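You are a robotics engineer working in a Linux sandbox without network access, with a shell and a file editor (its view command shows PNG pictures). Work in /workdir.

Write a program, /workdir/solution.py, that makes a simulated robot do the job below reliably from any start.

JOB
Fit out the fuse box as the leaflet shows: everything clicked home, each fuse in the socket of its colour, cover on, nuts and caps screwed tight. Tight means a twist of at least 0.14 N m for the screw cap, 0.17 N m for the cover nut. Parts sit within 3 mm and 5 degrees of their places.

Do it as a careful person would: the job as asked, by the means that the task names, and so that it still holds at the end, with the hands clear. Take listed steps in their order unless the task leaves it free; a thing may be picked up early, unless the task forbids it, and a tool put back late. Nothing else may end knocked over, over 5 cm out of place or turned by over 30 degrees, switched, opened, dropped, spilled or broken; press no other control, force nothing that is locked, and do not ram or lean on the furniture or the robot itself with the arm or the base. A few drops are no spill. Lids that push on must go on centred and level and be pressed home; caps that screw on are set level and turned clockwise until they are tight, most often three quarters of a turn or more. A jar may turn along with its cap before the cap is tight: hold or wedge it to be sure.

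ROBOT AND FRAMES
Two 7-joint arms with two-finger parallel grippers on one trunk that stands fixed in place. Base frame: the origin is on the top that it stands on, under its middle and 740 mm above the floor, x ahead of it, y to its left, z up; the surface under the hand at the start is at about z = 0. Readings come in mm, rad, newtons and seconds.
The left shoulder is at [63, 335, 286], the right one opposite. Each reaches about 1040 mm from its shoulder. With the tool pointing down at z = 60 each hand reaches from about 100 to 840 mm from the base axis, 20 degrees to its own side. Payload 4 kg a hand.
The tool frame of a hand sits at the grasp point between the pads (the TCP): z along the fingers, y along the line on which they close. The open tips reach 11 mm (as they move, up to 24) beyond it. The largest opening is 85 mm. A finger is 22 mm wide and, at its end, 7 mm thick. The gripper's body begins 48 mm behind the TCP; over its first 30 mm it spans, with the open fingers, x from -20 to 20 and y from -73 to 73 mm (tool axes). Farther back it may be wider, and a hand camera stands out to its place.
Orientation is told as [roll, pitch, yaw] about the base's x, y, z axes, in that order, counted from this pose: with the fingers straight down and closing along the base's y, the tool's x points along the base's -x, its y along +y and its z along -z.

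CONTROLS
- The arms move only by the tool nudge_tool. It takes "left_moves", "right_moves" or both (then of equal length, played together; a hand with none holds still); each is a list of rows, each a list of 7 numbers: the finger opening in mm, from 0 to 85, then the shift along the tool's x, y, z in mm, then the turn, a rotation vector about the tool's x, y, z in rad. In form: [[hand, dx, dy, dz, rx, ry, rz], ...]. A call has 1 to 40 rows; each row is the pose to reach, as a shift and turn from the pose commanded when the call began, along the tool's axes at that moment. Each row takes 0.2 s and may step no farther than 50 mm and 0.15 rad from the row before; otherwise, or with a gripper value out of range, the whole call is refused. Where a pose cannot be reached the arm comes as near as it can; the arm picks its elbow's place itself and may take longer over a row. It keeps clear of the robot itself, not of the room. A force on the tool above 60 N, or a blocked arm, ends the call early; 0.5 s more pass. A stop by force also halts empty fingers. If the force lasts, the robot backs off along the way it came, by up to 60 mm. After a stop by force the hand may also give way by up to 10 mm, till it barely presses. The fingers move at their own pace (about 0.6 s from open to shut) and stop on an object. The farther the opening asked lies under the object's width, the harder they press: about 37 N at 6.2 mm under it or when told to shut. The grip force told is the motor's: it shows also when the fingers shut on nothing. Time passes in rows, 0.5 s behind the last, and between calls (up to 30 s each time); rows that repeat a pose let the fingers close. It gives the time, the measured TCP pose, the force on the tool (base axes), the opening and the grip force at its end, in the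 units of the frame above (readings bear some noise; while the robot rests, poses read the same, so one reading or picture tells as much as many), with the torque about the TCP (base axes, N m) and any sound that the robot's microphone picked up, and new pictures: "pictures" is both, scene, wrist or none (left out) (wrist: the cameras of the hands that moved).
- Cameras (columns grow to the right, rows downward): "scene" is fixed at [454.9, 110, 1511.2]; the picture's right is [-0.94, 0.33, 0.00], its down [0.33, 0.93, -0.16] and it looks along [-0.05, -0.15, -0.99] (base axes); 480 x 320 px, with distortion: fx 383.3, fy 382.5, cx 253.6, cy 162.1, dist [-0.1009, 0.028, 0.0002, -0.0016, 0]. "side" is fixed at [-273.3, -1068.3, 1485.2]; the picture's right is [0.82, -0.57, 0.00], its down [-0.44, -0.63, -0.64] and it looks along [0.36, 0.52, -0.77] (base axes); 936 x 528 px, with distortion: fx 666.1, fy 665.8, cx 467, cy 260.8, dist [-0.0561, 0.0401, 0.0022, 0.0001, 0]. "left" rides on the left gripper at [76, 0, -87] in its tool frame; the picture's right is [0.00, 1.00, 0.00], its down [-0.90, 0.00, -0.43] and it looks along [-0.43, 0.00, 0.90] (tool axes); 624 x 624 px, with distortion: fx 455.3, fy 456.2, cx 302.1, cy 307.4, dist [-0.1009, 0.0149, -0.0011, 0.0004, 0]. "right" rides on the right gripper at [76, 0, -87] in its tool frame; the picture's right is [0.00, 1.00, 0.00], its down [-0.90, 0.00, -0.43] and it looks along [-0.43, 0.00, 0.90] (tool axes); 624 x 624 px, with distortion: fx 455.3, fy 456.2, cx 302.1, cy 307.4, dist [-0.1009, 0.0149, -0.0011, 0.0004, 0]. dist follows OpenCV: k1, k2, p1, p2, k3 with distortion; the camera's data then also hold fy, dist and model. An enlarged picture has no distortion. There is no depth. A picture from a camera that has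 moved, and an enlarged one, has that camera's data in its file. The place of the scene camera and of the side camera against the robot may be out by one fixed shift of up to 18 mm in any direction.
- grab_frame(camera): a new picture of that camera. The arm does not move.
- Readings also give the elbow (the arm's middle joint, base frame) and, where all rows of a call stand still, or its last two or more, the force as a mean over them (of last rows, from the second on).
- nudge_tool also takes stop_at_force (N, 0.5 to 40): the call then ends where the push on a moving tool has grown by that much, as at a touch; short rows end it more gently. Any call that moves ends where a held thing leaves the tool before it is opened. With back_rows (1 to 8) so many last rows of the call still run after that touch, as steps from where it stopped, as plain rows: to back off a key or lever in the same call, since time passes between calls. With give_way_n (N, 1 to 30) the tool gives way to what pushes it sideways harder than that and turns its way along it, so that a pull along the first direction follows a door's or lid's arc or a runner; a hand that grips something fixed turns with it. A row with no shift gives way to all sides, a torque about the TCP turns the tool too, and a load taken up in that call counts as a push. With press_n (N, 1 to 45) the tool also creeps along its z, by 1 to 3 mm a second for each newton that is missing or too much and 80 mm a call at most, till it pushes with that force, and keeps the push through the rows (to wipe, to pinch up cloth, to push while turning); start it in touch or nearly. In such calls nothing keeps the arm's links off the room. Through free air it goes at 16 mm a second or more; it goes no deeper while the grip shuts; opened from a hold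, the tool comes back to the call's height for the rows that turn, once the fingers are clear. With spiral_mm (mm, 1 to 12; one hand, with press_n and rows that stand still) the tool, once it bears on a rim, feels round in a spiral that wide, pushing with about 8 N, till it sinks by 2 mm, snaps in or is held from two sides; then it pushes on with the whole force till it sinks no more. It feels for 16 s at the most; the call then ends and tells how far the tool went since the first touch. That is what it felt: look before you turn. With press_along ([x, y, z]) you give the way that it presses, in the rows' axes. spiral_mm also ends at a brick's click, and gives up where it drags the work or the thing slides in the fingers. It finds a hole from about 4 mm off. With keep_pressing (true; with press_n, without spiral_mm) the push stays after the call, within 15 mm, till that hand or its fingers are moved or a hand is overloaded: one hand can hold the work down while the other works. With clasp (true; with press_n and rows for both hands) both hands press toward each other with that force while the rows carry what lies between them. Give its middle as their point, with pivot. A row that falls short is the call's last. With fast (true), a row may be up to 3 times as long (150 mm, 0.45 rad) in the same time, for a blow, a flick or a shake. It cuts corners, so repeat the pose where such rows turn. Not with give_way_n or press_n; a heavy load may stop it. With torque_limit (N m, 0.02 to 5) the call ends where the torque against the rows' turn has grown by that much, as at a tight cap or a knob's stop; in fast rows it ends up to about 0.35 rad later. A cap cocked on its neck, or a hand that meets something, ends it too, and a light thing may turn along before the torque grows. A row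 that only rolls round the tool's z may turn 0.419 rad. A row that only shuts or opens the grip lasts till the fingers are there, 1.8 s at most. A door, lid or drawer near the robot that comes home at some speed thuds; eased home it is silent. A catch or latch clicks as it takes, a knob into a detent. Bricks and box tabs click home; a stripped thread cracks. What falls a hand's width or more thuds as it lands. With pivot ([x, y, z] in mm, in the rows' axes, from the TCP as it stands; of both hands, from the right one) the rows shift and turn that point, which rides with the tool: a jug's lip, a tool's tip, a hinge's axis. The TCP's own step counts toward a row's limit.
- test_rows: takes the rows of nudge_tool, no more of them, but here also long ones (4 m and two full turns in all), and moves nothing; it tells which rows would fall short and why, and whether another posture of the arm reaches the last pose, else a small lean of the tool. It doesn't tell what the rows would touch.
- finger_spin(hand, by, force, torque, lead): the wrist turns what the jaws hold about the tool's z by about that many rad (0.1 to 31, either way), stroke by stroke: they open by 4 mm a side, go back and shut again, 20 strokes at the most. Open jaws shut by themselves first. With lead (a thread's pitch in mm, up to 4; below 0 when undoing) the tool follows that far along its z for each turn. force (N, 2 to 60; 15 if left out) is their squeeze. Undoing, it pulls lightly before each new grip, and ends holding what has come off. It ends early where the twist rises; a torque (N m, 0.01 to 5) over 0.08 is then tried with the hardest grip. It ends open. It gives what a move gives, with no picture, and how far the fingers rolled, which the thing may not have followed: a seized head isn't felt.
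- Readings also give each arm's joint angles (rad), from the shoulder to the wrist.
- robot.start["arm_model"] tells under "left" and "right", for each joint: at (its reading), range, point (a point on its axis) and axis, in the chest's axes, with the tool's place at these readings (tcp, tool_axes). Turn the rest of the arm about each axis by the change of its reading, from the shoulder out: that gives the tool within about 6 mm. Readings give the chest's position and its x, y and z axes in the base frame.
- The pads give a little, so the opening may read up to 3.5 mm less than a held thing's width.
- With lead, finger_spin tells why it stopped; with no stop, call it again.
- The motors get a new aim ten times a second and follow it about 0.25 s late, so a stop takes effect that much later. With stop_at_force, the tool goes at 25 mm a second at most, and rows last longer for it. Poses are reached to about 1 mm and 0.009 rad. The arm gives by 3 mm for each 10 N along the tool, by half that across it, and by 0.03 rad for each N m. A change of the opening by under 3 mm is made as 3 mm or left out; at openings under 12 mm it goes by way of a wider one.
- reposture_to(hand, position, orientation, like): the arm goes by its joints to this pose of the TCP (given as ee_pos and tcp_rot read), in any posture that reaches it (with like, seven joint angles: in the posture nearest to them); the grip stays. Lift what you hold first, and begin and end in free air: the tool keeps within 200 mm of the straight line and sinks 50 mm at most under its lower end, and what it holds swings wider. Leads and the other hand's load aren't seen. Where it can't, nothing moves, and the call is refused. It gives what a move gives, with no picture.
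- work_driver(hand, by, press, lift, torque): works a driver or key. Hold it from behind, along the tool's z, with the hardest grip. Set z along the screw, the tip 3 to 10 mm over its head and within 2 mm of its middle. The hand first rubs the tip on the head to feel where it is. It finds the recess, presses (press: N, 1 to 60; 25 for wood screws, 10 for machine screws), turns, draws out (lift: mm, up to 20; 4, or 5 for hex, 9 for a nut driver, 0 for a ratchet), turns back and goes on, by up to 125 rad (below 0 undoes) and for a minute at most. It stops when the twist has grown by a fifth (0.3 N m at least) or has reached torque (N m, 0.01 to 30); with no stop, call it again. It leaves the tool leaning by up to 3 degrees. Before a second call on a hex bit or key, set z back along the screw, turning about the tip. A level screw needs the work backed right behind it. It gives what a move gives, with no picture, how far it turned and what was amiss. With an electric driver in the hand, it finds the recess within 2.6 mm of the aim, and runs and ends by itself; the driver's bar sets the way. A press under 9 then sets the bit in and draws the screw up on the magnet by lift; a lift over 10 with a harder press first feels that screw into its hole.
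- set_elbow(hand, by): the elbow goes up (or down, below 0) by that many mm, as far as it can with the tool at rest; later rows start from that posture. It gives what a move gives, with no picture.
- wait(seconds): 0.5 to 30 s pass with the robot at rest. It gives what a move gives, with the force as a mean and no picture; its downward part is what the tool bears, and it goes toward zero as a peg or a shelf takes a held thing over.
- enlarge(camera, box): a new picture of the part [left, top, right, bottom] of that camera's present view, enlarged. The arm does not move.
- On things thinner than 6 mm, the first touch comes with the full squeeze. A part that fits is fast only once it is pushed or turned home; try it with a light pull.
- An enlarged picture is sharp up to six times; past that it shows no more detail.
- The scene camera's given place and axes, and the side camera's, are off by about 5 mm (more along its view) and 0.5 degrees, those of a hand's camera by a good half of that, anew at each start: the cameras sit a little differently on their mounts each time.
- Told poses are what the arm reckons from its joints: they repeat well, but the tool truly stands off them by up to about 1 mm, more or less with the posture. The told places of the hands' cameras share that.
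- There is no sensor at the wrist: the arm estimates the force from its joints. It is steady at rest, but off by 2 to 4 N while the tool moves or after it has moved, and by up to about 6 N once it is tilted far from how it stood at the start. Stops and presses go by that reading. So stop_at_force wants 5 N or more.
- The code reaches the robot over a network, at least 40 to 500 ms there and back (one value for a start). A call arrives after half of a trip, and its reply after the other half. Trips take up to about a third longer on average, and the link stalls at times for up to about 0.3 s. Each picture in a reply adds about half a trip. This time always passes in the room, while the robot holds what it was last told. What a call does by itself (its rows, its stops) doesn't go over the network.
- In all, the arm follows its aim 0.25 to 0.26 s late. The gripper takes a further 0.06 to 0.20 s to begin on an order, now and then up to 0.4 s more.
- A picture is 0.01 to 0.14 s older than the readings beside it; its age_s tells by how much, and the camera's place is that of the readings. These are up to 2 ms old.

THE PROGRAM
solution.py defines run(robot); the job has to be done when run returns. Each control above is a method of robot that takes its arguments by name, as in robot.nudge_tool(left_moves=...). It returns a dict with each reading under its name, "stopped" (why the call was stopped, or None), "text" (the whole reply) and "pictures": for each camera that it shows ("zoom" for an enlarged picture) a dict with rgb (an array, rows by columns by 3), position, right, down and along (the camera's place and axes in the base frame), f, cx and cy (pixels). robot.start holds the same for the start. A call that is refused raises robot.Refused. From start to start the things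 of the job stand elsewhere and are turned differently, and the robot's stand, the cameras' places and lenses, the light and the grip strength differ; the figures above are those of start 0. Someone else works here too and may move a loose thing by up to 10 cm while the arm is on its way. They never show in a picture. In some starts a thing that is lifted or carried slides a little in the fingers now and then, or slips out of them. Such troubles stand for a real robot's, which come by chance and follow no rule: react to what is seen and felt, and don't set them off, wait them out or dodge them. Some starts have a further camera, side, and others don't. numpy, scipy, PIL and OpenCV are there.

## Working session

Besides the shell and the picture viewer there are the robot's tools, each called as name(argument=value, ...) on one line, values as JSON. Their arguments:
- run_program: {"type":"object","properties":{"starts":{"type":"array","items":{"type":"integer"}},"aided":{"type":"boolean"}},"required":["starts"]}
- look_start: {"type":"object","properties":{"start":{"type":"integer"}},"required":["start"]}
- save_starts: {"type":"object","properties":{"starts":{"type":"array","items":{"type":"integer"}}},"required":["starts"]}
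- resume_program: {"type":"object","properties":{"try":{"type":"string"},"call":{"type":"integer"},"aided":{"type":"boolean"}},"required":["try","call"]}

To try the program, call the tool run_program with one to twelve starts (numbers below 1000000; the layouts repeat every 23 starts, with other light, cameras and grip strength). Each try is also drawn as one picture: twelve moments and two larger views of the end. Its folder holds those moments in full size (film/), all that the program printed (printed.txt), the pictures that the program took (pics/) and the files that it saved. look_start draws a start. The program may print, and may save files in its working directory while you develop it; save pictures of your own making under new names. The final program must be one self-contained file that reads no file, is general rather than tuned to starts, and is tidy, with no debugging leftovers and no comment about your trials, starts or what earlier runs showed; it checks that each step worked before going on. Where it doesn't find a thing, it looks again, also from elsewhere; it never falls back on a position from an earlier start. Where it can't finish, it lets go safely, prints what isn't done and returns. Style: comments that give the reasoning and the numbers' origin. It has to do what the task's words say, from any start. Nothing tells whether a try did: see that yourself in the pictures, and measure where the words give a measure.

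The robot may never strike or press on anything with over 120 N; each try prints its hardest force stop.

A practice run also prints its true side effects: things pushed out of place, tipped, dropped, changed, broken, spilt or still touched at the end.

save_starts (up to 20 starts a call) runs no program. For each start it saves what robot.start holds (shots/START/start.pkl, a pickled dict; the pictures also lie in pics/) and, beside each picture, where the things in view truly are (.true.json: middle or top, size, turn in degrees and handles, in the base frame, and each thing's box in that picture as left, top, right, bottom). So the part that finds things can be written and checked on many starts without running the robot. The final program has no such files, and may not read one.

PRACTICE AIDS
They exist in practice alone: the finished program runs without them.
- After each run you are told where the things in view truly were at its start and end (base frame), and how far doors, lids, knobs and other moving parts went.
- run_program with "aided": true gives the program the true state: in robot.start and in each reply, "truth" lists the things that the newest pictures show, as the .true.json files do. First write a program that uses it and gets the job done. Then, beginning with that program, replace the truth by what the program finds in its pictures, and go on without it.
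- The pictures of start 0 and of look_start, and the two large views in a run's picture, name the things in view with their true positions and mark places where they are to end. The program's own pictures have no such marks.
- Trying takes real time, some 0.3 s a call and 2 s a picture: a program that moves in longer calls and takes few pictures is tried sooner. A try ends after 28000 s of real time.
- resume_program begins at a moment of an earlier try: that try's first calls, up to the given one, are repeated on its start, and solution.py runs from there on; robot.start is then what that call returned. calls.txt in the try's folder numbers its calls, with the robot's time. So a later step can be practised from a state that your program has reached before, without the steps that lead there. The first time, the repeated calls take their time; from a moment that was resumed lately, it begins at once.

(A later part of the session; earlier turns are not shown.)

```bash
cd /workdir; ls; ls src tmp runs; wc -l src/*.py; cat tmp/build.sh; cat tmp/dev.py
```

```text
data
pics
runs
shots
solution.py
src
start0
tmp
runs:
003_start0
004_start1
005_start0
006_start0
007_start1
007_start16
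007_start20
008_start0
009_start0
010_start0
011_start0
012_start0
013_start0
014_start1

src:
a_head.py
b_shapes.py
c_hand.py
d_vision.py
e_chain.py
f_room.py
g_arm.py
h_plan.py
i_job.py

tmp:
base.py
boxpar.pkl
boxpar2.pkl
build.sh
col.py
dev.py
dimfit.py
e3.py
e4.py
e5.py
exp.py
fake.py
g.py
gbox.py
gbox2.py
gbox3.py
geo.py
k0.py
kin.py
m.png
m1.png
m2.png
m20.png
m3.png
mont.py
mot.py
ortho.py
ov.py
ov2.py
pl.sh
scenes0.png
scenes1.png
show.py
sol.py
t1.py
t2.py
t3.py
t4.py
t5.py
t6.py
t7.py
t8.py
t9.py
truthall.py
util.py
vt.py
   87 src/a_head.py
  200 src/b_shapes.py
  158 src/c_hand.py
  322 src/d_vision.py
  105 src/e_chain.py
   67 src/f_room.py
  124 src/g_arm.py
  247 src/h_plan.py
  400 src/i_job.py
 1710 total
#!/bin/bash
# build.sh [flags]: dev build -> tmp/sol.py
cd /workdir; { cat src/[a-z]_*.py tmp/dev.py; echo "SKIP_SCREWING = SURVEY_ONLY = False"; for f in "$@"; do echo "$f = True"; done; } > tmp/sol.py


# ---- dev ----
import pickle as _pk, time as _tm, traceback as _tb
np.set_printoptions(precision=2, suppress=True, linewidth=200, legacy='1.25')
_S = dict(t=0.0, n=0, t0=_tm.time())
def log(*a): print('%4d %6.1f' % (_S['n'], _S['t']), *a)
class Recorder:
    def __init__(s, robot):
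        s.r = robot; s.start = robot.start; s.Refused = robot.Refused; s.f = open('record.pkl', 'wb'); s.keep('start', {}, robot.start)
    def keep(s, name, k, reply):
        if isinstance(reply, dict):
            reply = dict(reply); reply['pictures'] = {c: {**p, 'rgb': cv2.imencode('.png', p['rgb'])[1]} for c, p in (reply.get('pictures') or {}).items()}
        _pk.dump((name, k, reply), s.f); s.f.flush()
    def __getattr__(s, name):
        def call(**k):
            _S['n'] += 1
            try: reply = getattr(s.r, name)(**k)
            except s.r.Refused as e:
                s.keep(name, k, str(e)); raise
            s.keep(name, k, reply); _S['t'] = reply.get('time_s', _S['t'])
            odd = reply.get('stopped') and 'as much as was asked' not in reply['stopped']
            if odd or 'thud' in str(reply.get('heard')) or 'crack' in str(reply.get('heard')): log('   !!', name, reply.get('stopped'), reply.get('heard'))
            return reply
        return call
_run, _fit = run, Job.fit
def _fit2(job, kind, goal):
    log('STEP', kind, 'real %.0f' % (_tm.time() - _S['t0']))
    if SURVEY_ONLY: return False
    return _fit(job, kind, goal)
Job.fit = _fit2
def run(robot):
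    _S.update(t=0.0, n=0, t0=_tm.time())
    try: _run(Recorder(robot) if type(robot).__name__ not in ('Fake', 'Replay') else robot)
    except Exception: print(_tb.format_exc())
    log('END real %.0f' % (_tm.time() - _S['t0']))
```

```bash
cd /workdir; cat src/a_head.py src/b_shapes.py src/c_hand.py
```

```text
"""Fit out the fuse box as its leaflet shows.

The hand cameras survey the bench and find the box and the twenty loose parts by matching
models of them to the pictures.  Each part is then looked at again from close by, stood up
on a free spot if it lies on its side or is out of the right arm's reach, lined up over its
place in a picture that shows both, pressed or screwed home, and checked.

Units are mm, rad, N and s.  Poses are 4 x 4 matrices in the robot's base frame.
"""
import heapq
import itertools

import cv2
import numpy as np
from scipy.optimize import least_squares
from scipy.spatial.transform import Rotation

HANDS = ("left", "right")
UP = np.array([0.0, 0.0, 1.0])
TOOL_DOWN = np.diag([-1.0, 1.0, -1.0])  # the tool's axes at roll = pitch = yaw = 0


# ------------------------------------------------------------------------------ geometry

def turn(axis, angle):
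    """Rotation matrices about coordinate axis 0, 1 or 2; angle may be an array."""
    angle = np.asarray(angle, float)
    i, j = (axis + 1) % 3, (axis + 2) % 3
    R = np.zeros(angle.shape + (3, 3))
    R[..., axis, axis] = 1
    R[..., i, i] = R[..., j, j] = np.cos(angle)
    R[..., j, i] = np.sin(angle)
    R[..., i, j] = -np.sin(angle)
    return R


def pose(position=(0, 0, 0), R=np.eye(3)):
    """Poses from positions and rotation matrices, either of which may be a stack."""
    position = np.asarray(position, float)
    T = np.zeros(np.broadcast_shapes(position.shape[:-1], R.shape[:-2]) + (4, 4))
    T[..., :3, :3], T[..., :3, 3], T[..., 3, 3] = R, position, 1
    return T


def inverse(T):
    return np.linalg.inv(T)


def placed(T, points):
    """Points of a body's own frame, in the frame in which it has the pose(s) T."""
    points = np.asarray(points, float)
    if points.ndim == 1:
        return T[..., :3, :3] @ points + T[..., :3, 3]
    return points @ np.swapaxes(T[..., :3, :3], -1, -2) + T[..., None, :3, 3]


def twisted(T, about, shift, rotvec):
    """T turned about a point and then shifted."""
    R = Rotation.from_rotvec(rotvec).as_matrix()
    return pose(about + shift - R @ about, R) @ T


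def raised(T, height):
    return pose(np.multiply.outer(height, UP)) @ T


def angle_between(A, B):
    return Rotation.from_matrix(A[:3, :3].T @ B[:3, :3]).magnitude()


def length(v):
    return np.linalg.norm(v, axis=-1)


def unit(v):
    return v / length(v)[..., None]


def ramp(x, low, high):
    """0 below low, 1 above high, linear between."""
    return np.clip((x - low) / (high - low), 0, 1)


def circle(count):
    return np.arange(count) * 2 * np.pi / count


# -------------------------------------------------------------------------------- shapes

# Colour classes.  YELLOW includes brass and tan; a HOLE in the cover is anything but white.
RED, GREEN, BLUE, YELLOW, WHITE, BLACK, HOLE, ANY = range(8)
FILM = 0.1  # thickness given to labels and hole mouths, so that they count as solids


def span(size):
    """A (low, high) pair as it is, or a half width as the pair about zero."""
    return (-size, size) if np.isscalar(size) else size


def block(x, y, z, colour=ANY, at=(0, 0)):
    low, high = np.array([span(x), span(y), z], float).T
    return (low + high) / 2 + [*at, 0], (high - low) / 2, False, colour


def drum(radius, z, colour=ANY, at=(0, 0)):
    middle, half, _, _ = block(radius, radius, z, colour, at)
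    return middle, half, True, colour


def film(z):
    return z, z + FILM


class Body:
    """A body made of upright blocks and drums."""

    def __init__(self, solids):
        self.middle, self.half, self.is_drum, self.colour = map(np.array, zip(*solids))
        self.low, self.high = (self.middle - self.half).min(0), (self.middle + self.half).max(0)
        self.centre = (self.low + self.high) / 2
        self.radius = length(self.high - self.low) / 2

    def distances(self, points):
        """Signed distance of each point from each solid, negative inside."""
        d = np.abs(points[..., None, :] - self.middle)
        radial = np.hypot(d[..., 0], d[..., 1]) - self.half[:, 0]
        d = d - self.half
        dx = np.where(self.is_drum, radial, d[..., 0])
        dy = np.where(self.is_drum, -1e6, d[..., 1])
        outside = np.sqrt(sum(np.maximum(v, 0) ** 2 for v in (dx, dy, d[..., 2])))
        return outside + np.minimum(np.maximum(np.maximum(dx, dy), d[..., 2]), 0)

    def distance(self, points):
        return self.distances(points).min(-1)

    def corners(self):
        """For each solid, points whose convex hull it is."""
        cube = np.array(list(itertools.product((-1, 1), repeat=3)))
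        can = np.vstack([turn(2, circle(12))[:, :, 0] + z * UP for z in (-1, 1)])
        return [m + h * (can if d else cube) for m, h, d in zip(self.middle, self.half, self.is_drum)]


class Shape(Body):
    """A body with samples of its faces and edges, to be matched to pictures."""

    def __init__(self, solids):
        super().__init__(solids)
        self._sample_faces(self.radius / 6)  # a few hundred samples whatever the size
        self._sample_edges(min(self.radius / 12, 7))

    def _sample_faces(self, pitch):
        def cells(half):
            count = int(np.ceil(2 * half / pitch))
            return ((np.arange(count) + 0.5) * 2 / count - 1) * half

        rows = []  # position, normal, area, colour
        for middle, half, is_drum, colour in zip(self.middle, self.half, self.is_drum, self.colour):
            for axis, side in itertools.product([2] if is_drum else range(3), (-1, 1)):
                e = np.roll(np.eye(3), -axis, 0)
                a, b = e[1:] @ half
                grid = [(u, v) for u in cells(a) for v in cells(b)]
                rows += [[*(middle + side * half * e[0] + u * e[1] + v * e[2]), *(side * e[0]),
                          4 * a * b / len(grid), colour]
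                         for u, v in grid if not is_drum or np.hypot(u, v) < a]
            if is_drum:
                heights = cells(half[2])
                rows += [[*(middle + half[0] * n + z * UP), *n,
                          4 * np.pi * half[0] * half[2] / (16 * len(heights)), colour]
                         for n in turn(2, circle(16))[:, :, 0] for z in heights]
        rows = np.array(rows)
        bare = self.distance(rows[:, :3] + rows[:, 3:6] * FILM / 2) > 0
        rows = rows[bare & (rows[:, 6] > pitch * FILM * 2)]
        self.skin, self.normal, self.area = rows[:, :3], rows[:, 3:6], rows[:, 6]
        self.skin_colour = rows[:, 7].astype(int)

    def _sample_edges(self, pitch):
        rows = []  # position, direction
        for middle, half, is_drum in zip(self.middle, self.half, self.is_drum):
            levels = (-1, 1) if half[2] > FILM else (1,)
            if is_drum:
                count = max(12, int(2 * np.pi * half[0] / pitch))
                rows += [[*(middle + half[0] * R[:, 0] + z * half[2] * UP), *R[:, 1]]
                         for R in turn(2, circle(count)) for z in levels]
                continue
            for axis in range(3):
                e = np.roll(np.eye(3), -axis, 0)
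                count = int(2 * half[axis] / pitch)
                for u, v, i in itertools.product((-1, 1), (-1, 1), range(count)):
                    corner = u * e[1] + v * e[2] + ((i + 0.5) * 2 / count - 1) * e[0]
                    if axis == 2 or corner[2] in levels:
                        rows.append([*(middle + half * corner), *e[0]])
        rows = np.array(rows)
        # Where two solids meet there is no edge to be seen.
        self.edges = rows[(self.distances(rows[:, :3]) < FILM / 2).sum(1) == 1]
        self.edge_pitch = pitch

    def outline(self, eye):
        """Edge points and their directions, with the drums' contours as seen from eye."""
        rows = [self.edges]
        tall = self.is_drum & (self.half[:, 2] > 3)
        for middle, half in zip(self.middle[tall], self.half[tall]):
            dx, dy, _ = eye - middle
            graze = np.arccos(min(1, half[0] / np.hypot(dx, dy)))
            heights = np.arange(self.edge_pitch - half[2], half[2] - 1, self.edge_pitch)
            for n in turn(2, np.arctan2(dy, dx) + np.array([-graze, graze]))[:, :, 0]:
                points = middle + half[0] * n + heights[:, None] * UP
                rows.append(np.c_[points, np.tile(UP, (len(heights), 1))])
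        rows = np.vstack(rows)
        return rows[:, :3], rows[:, 3:]


class Thing:
    """A body or shape at a pose."""

    def __init__(self, shape, T):
        self.shape, self.T = shape, T

    @property
    def centre(self):
        return placed(self.T, self.shape.centre)

    def distance(self, points, enough):
        """Distance of points from the thing; exact only where it is less than enough."""
        local = placed(inverse(self.T), points)
        d = length(np.maximum(np.maximum(self.shape.low - local, local - self.shape.high), 0))
        near = d < enough
        if near.any():
            d[near] = self.shape.distance(local[near])
        return d


# All sizes below were measured by fitting these models to close pictures from several sides
# and by touch.  The box's frame has its origin on the bench under the box's middle, x to the
# right and y toward the sockets, as in the leaflet's view from above.
FLOOR = 16.0
RAIL_Y = -50.0
SLOT_PITCH = 38.55
POCKET_X = 103.0
GROMMET_AT = [(x, 20) for x in (-58, 0, 58)]
SOCKET_AT = [(x, 66) for x in (-87, -29, 29, 87)]
STUD_AT = [(x, 18) for x in (-110, 110)]
LABEL_Y = 38.0  # the sockets' colour labels, on the floor and on the cover

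BOX = Shape(
    [block(144.7, 117.7, (0, 11)), block(126.2, 101.2, (11, FLOOR)),
     block(81.5, 17, (FLOOR, 22.8), at=(0, RAIL_Y))]
    + [block(1.2, 101.2, (FLOOR, 25), at=(x, 0)) for x in (-125, 125)]
    + [block(123.8, 1.2, (FLOOR, 25), at=(0, y)) for y in (-100, 100)]
    + [s for x in (-POCKET_X, POCKET_X) for s in (
        block(9.66, 34.6, (FLOOR, 21.3), at=(x, RAIL_Y)),
        block(7.55, 32.5, film(21.3), at=(x, RAIL_Y)))]
    + [s for at in GROMMET_AT for s in (
        drum(12.2, (FLOOR, 21.7), at=at), drum(9.2, film(21.7), at=at))]
    + [s for at in SOCKET_AT for s in (
        block(21.75, 21.75, (FLOOR, 35.3), at=at), drum(18.07, (35.3, 71.7), at=at),
        drum(15.17, film(71.7), at=at), block(11, 4.5, film(FLOOR), at=(at[0], LABEL_Y)))]
    + [s for at in STUD_AT for s in (drum(6, (FLOOR, 65.8), at=at), drum(2.5, (65.8, 78.9), at=at))])

COVER = Shape(
    [block(130.5, 105.5, (0, 51.5), WHITE), block(35, 7, (51.5, 70), WHITE, (0, 10)),
     block(77.9, 23.5, film(51.5), HOLE, (0, RAIL_Y))]
    + [drum(19.2, film(51.5), HOLE, at) for at in SOCKET_AT]
    + [drum(3.8, film(51.5), HOLE, at) for at in STUD_AT]
    + [block(9, 4, film(51.5), ANY, (x, LABEL_Y)) for x, _ in SOCKET_AT])

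GROMMET = Shape([drum(8.8, (0, 5), BLACK), drum(12.5, (5, 17), BLACK),
                 drum(8.5, (17, 21.5), BLACK), drum(5.7, (21.5, 26), BLACK)])
NUT = Shape([drum(8, (0, 2), YELLOW), drum(12.4, (2, 12.6), YELLOW), drum(3.7, film(12.6))])
CAP = Shape([drum(14, (0, 9), YELLOW), drum(17, (9, 31), WHITE), drum(14, (31, 34), WHITE),
             drum(5.3, film(34))])


def fuse_shape(colour):
    return Shape([drum(6, (0, 5)), drum(8, (5, 10), colour), drum(10.4, (10, 45.7), colour),
                  drum(7, (45.7, 49.7)), drum(4.4, film(49.7), colour)])


def bar_shape(colour):
    return Shape([block(7, 32, (0, 20), colour), block(4.5, 29, (20, 26), YELLOW)])


def module_shape(colour, control):
    """A rail module; its lever, knob or grille marks the front, toward -y."""
    return Shape([block(18, (-41, -18.2), (0, 4.5), colour), block(18, (18.2, 41), (0, 4.5), colour),
                  block(18, 41, (4.5, 45), colour), block(18, 22.5, (45, 67), colour), control])


# ------------------------------------------------------------------- the hand and its grips

PAD_HALF_WIDTH = 11.0
WIDEST = 85.0


def tip_reach(opening):
    """How far the fingertips stand beyond the TCP.  They swing on 57 mm links, which gives
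    the stated 11 mm when wide open and 24 mm at most."""
    return np.sqrt(57.15 ** 2 - (opening / 2 - 6) ** 2) - 32.98


def hand_balls(opening, padding=0):
    """The gripper and its camera as balls (x, y, z, radius) in the tool's frame, measured
    from pictures that one hand took of the other.  padding swells all but the fingers."""
    y, tip = opening / 2, tip_reach(opening)
    knuckle, crank = np.array([y + 25.5, tip - 51]), np.array([61, -86 + 1.2 * (tip - 11)])
    finger = ([(x, y + 3.5, tip - 3.5, 3.5) for x in (-8, 0, 8)]
              + [(x, y + 6.5, tip - back, 6.5) for x in (-5.5, 5.5) for back in (12, 22, 32)]
              + [(x, y + 8, tip - 44, 7) for x in (-12.5, 12.5)]
              + [(x, *knuckle, 6.5) for x in (-7.5, 0, 7.5)]
              + [(x, *(knuckle + share * (crank - knuckle)), 9) for x in (-6, 6) for share in (0.35, 0.7)]
              + [(0, y + 16, tip - 49, 9), (0, 52, -76, 17), (0, 22, -68, 21), (0, 20, -95, 25), (57, 26, -150, 22)])
    mirrored = [(x, -y, z, r) for x, y, z, r in finger]
    body = [(-38, 0, -100, 20), (48, 0, -102, 18), (80, 0, -98, 21), (57, 0, -150, 22)]
    wrist = [(0, 0, z, 41) for z in range(-125, -280, -35)]
    balls = np.array(finger + mirrored + body + wrist, float)
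    balls[balls[:, 3] > 15, 3] += padding
    return balls


class Grip:
    """A way to hold a part: the tool's pose in the part's frame, and the opening there."""

    def __init__(self, T, width, fits):
        self.T, self.width = T, width
        self.fits = fits  # whether the part can be put into the box in this grip


def grips_across(shape, axis, faces, fit_tips=None):
    """Grips that close along one of the part's axes on two faces of a block, in steps of 15
    degrees round that axis.

    The pads go as deep as they can while their corners stay 1.5 mm inside the block: then the
    part can lie on any of its sides with the fingers clear of the bench.  Straight from above,
    with the tips at the height fit_tips, is the grip in which it goes into the box.
    """
    middle, half, _, _ = faces
    closing, width, grips = np.eye(3)[axis], 2 * half[axis], []
    for along in np.round(turn(axis, circle(24))[:, :, (axis + 1) % 3], 9):
        tips = middle + np.sign(along) * (half - PAD_HALF_WIDTH * np.abs(np.cross(closing, along)) - 1.5)
        fits = along[2] == -1 and fit_tips is not None
        if fits:
            tips[2] = fit_tips
        # More than 46 mm behind the tips the fingers' links close in on the part.
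        tips -= along * max(0, ((tips - shape.skin) @ along).max() - 46)
        for y in (closing, -closing):
            T = pose(tips - tip_reach(width) * along, np.c_[np.cross(y, along), y, along])
            balls = hand_balls(width + 1)
            if (shape.distance(placed(T, balls[:, :3])) > balls[:, 3]).all():
                grips.append(Grip(T, width, fits))
    return grips


UPRIGHT, UPSIDE_DOWN = np.eye(3), turn(1, np.pi)
ON_SIDES = [turn(1, np.pi / 2), turn(1, -np.pi / 2)]
ON_ENDS = [turn(0, np.pi / 2), turn(0, -np.pi / 2)]


class Kind:
    """A kind of loose part.

    rests: the ways in which it can lie on the bench.
    symmetry: how many turns about its axis leave it the same (24 stands for round).
    The heights of its foot in the box are: hover, clear of all that it could meet if off
    centre; entered, under which it has surely found its hole; and seat, when it is home.
    push is the force that takes it there, unless it has a thread with a pitch and a torque.
    """

    def __init__(self, name, count, shape, colour, rests, symmetry, grips,
                 hover, entered, seat, push, pitch=0, torque=0):
        self.name, self.count, self.shape, self.colour = name, count, shape, colour
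        self.symmetry, self.is_round, self.grips = symmetry, symmetry > 2, grips
        self.hover, self.entered, self.seat = hover, entered, seat
        self.push, self.pitch, self.torque = push, pitch, torque
        # Each rest as a pose with the middle over the origin and the lowest point on the bench.
        corners = np.vstack(shape.corners())
        self.rests = [pose([*-(R @ shape.centre)[:2], -(corners @ R[2]).min()], R) for R in rests]
        outer = shape.edges[::len(shape.edges) // 60 + 1, :3]
        self.balls = np.c_[outer, np.full(len(outer), shape.radius / 20)]  # for keeping it clear

    def __str__(self):
        return self.name

    def equivalents(self, T):
        """The poses in which it looks as it does in the pose T."""
        return T @ pose(R=turn(2, circle(self.symmetry)))


def round_kind(name, count, shape, colour, width, floor, fit_tips, **home):
    grips = grips_across(shape, 1, block(width / 2, width / 2, (floor, shape.high[2])), fit_tips)
    # Every other grip is the one before it with the part turned half round.
    return Kind(name, count, shape, colour, [UPRIGHT, ON_SIDES[0], UPSIDE_DOWN], 24, grips[::2], **home)


def bar_kind(name, colour):
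    shape = bar_shape(colour)
    # The pocket's wall comes up to 5 mm of the bar's height; the tips stay 3 mm over it.
    grips = (grips_across(shape, 0, block(7, 20, (0, 20)), fit_tips=8)
             + grips_across(shape, 1, block(7, 32, (0, 20))) + grips_across(shape, 2, block(7, 20, (0, 26))))
    return Kind(name, 1, shape, colour, [UPRIGHT, ON_SIDES[0], ON_ENDS[0], UPSIDE_DOWN], 2, grips,
                hover=34, entered=19.3, seat=FLOOR + 0.6, push=32)


def module_kind(name, colour, control):
    shape = module_shape(colour, control)
    # Between its neighbours a module can only be held by its nose, just over the shoulders.
    # The other grips, by its sides or by a shoulder, also keep off the lever.
    grips = (grips_across(shape, 1, block(18, 22.5, (45, 67)), fit_tips=47)
             + grips_across(shape, 0, block(18, 18, (12, 50)))
             + [grip for y in (-36, 36) for grip in grips_across(shape, 2, block(18, 10, (0, 45), at=(0, y)))])
    return Kind(name, 1, shape, colour, [UPRIGHT, *ON_SIDES, *ON_ENDS, UPSIDE_DOWN], 1, grips,
                hover=102, entered=22, seat=19, push=28)


def lever(colour):
    return block(15, 3.5, (67, 76), colour, (0, -10.5))


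GROMMET_KIND = round_kind("grommet", 3, GROMMET, BLACK, 25, 0, 9,
                          hover=32, entered=19.5, seat=FLOOR + 0.6, push=32)
NEUTRAL_BAR, EARTH_BAR = bar_kind("neutral bar", BLUE), bar_kind("earth bar", GREEN)
MODULES = [  # from left to right, as in the leaflet
    module_kind("main switch", RED, lever(BLACK)),
    module_kind("earth-leakage breaker", WHITE, lever(BLUE)),
    module_kind("timer", BLACK, drum(7.5, (67, 73), WHITE, (0, -8))),
    module_kind("bell transformer", YELLOW, block(13, 8, film(67), ANY, (0, -11)))]
FUSES = {colour: round_kind(name + " fuse", 1, fuse_shape(colour), colour, 21, 14, 35.5,
                            hover=82, entered=40.5, seat=38, push=8)
         for colour, name in ((GREEN, "green"), (RED, "red"), (BLUE, "blue"), (YELLOW, "yellow"))}
COVER_KIND = Kind("cover", 1, COVER, WHITE, [UPRIGHT], 1,
                  grips_across(COVER, 1, block(15, 7, (52, 70), at=(0, 10)), fit_tips=54),
                  hover=104, entered=19, seat=16.8, push=15)
NUT_KIND = round_kind("nut", 2, NUT, YELLOW, 24.7, 0, 3.5,
                      hover=89, entered=76.8, seat=68.6, push=6, pitch=1.25, torque=0.25)
CAP_KIND = round_kind("cap", 4, CAP, WHITE, 34, 0, 14,
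                      hover=98, entered=73, seat=62, push=6, pitch=3, torque=0.21)
KINDS = [GROMMET_KIND, EARTH_BAR, NEUTRAL_BAR, *MODULES, *FUSES.values(), COVER_KIND, NUT_KIND, CAP_KIND]


class Part(Thing):
    def __init__(self, kind, T, quality=0.0):
        super().__init__(kind.shape, T)
        self.kind, self.quality = kind, quality
        self.installed = False
        self.doubted = False  # if it isn't at T any more, or may not be
```

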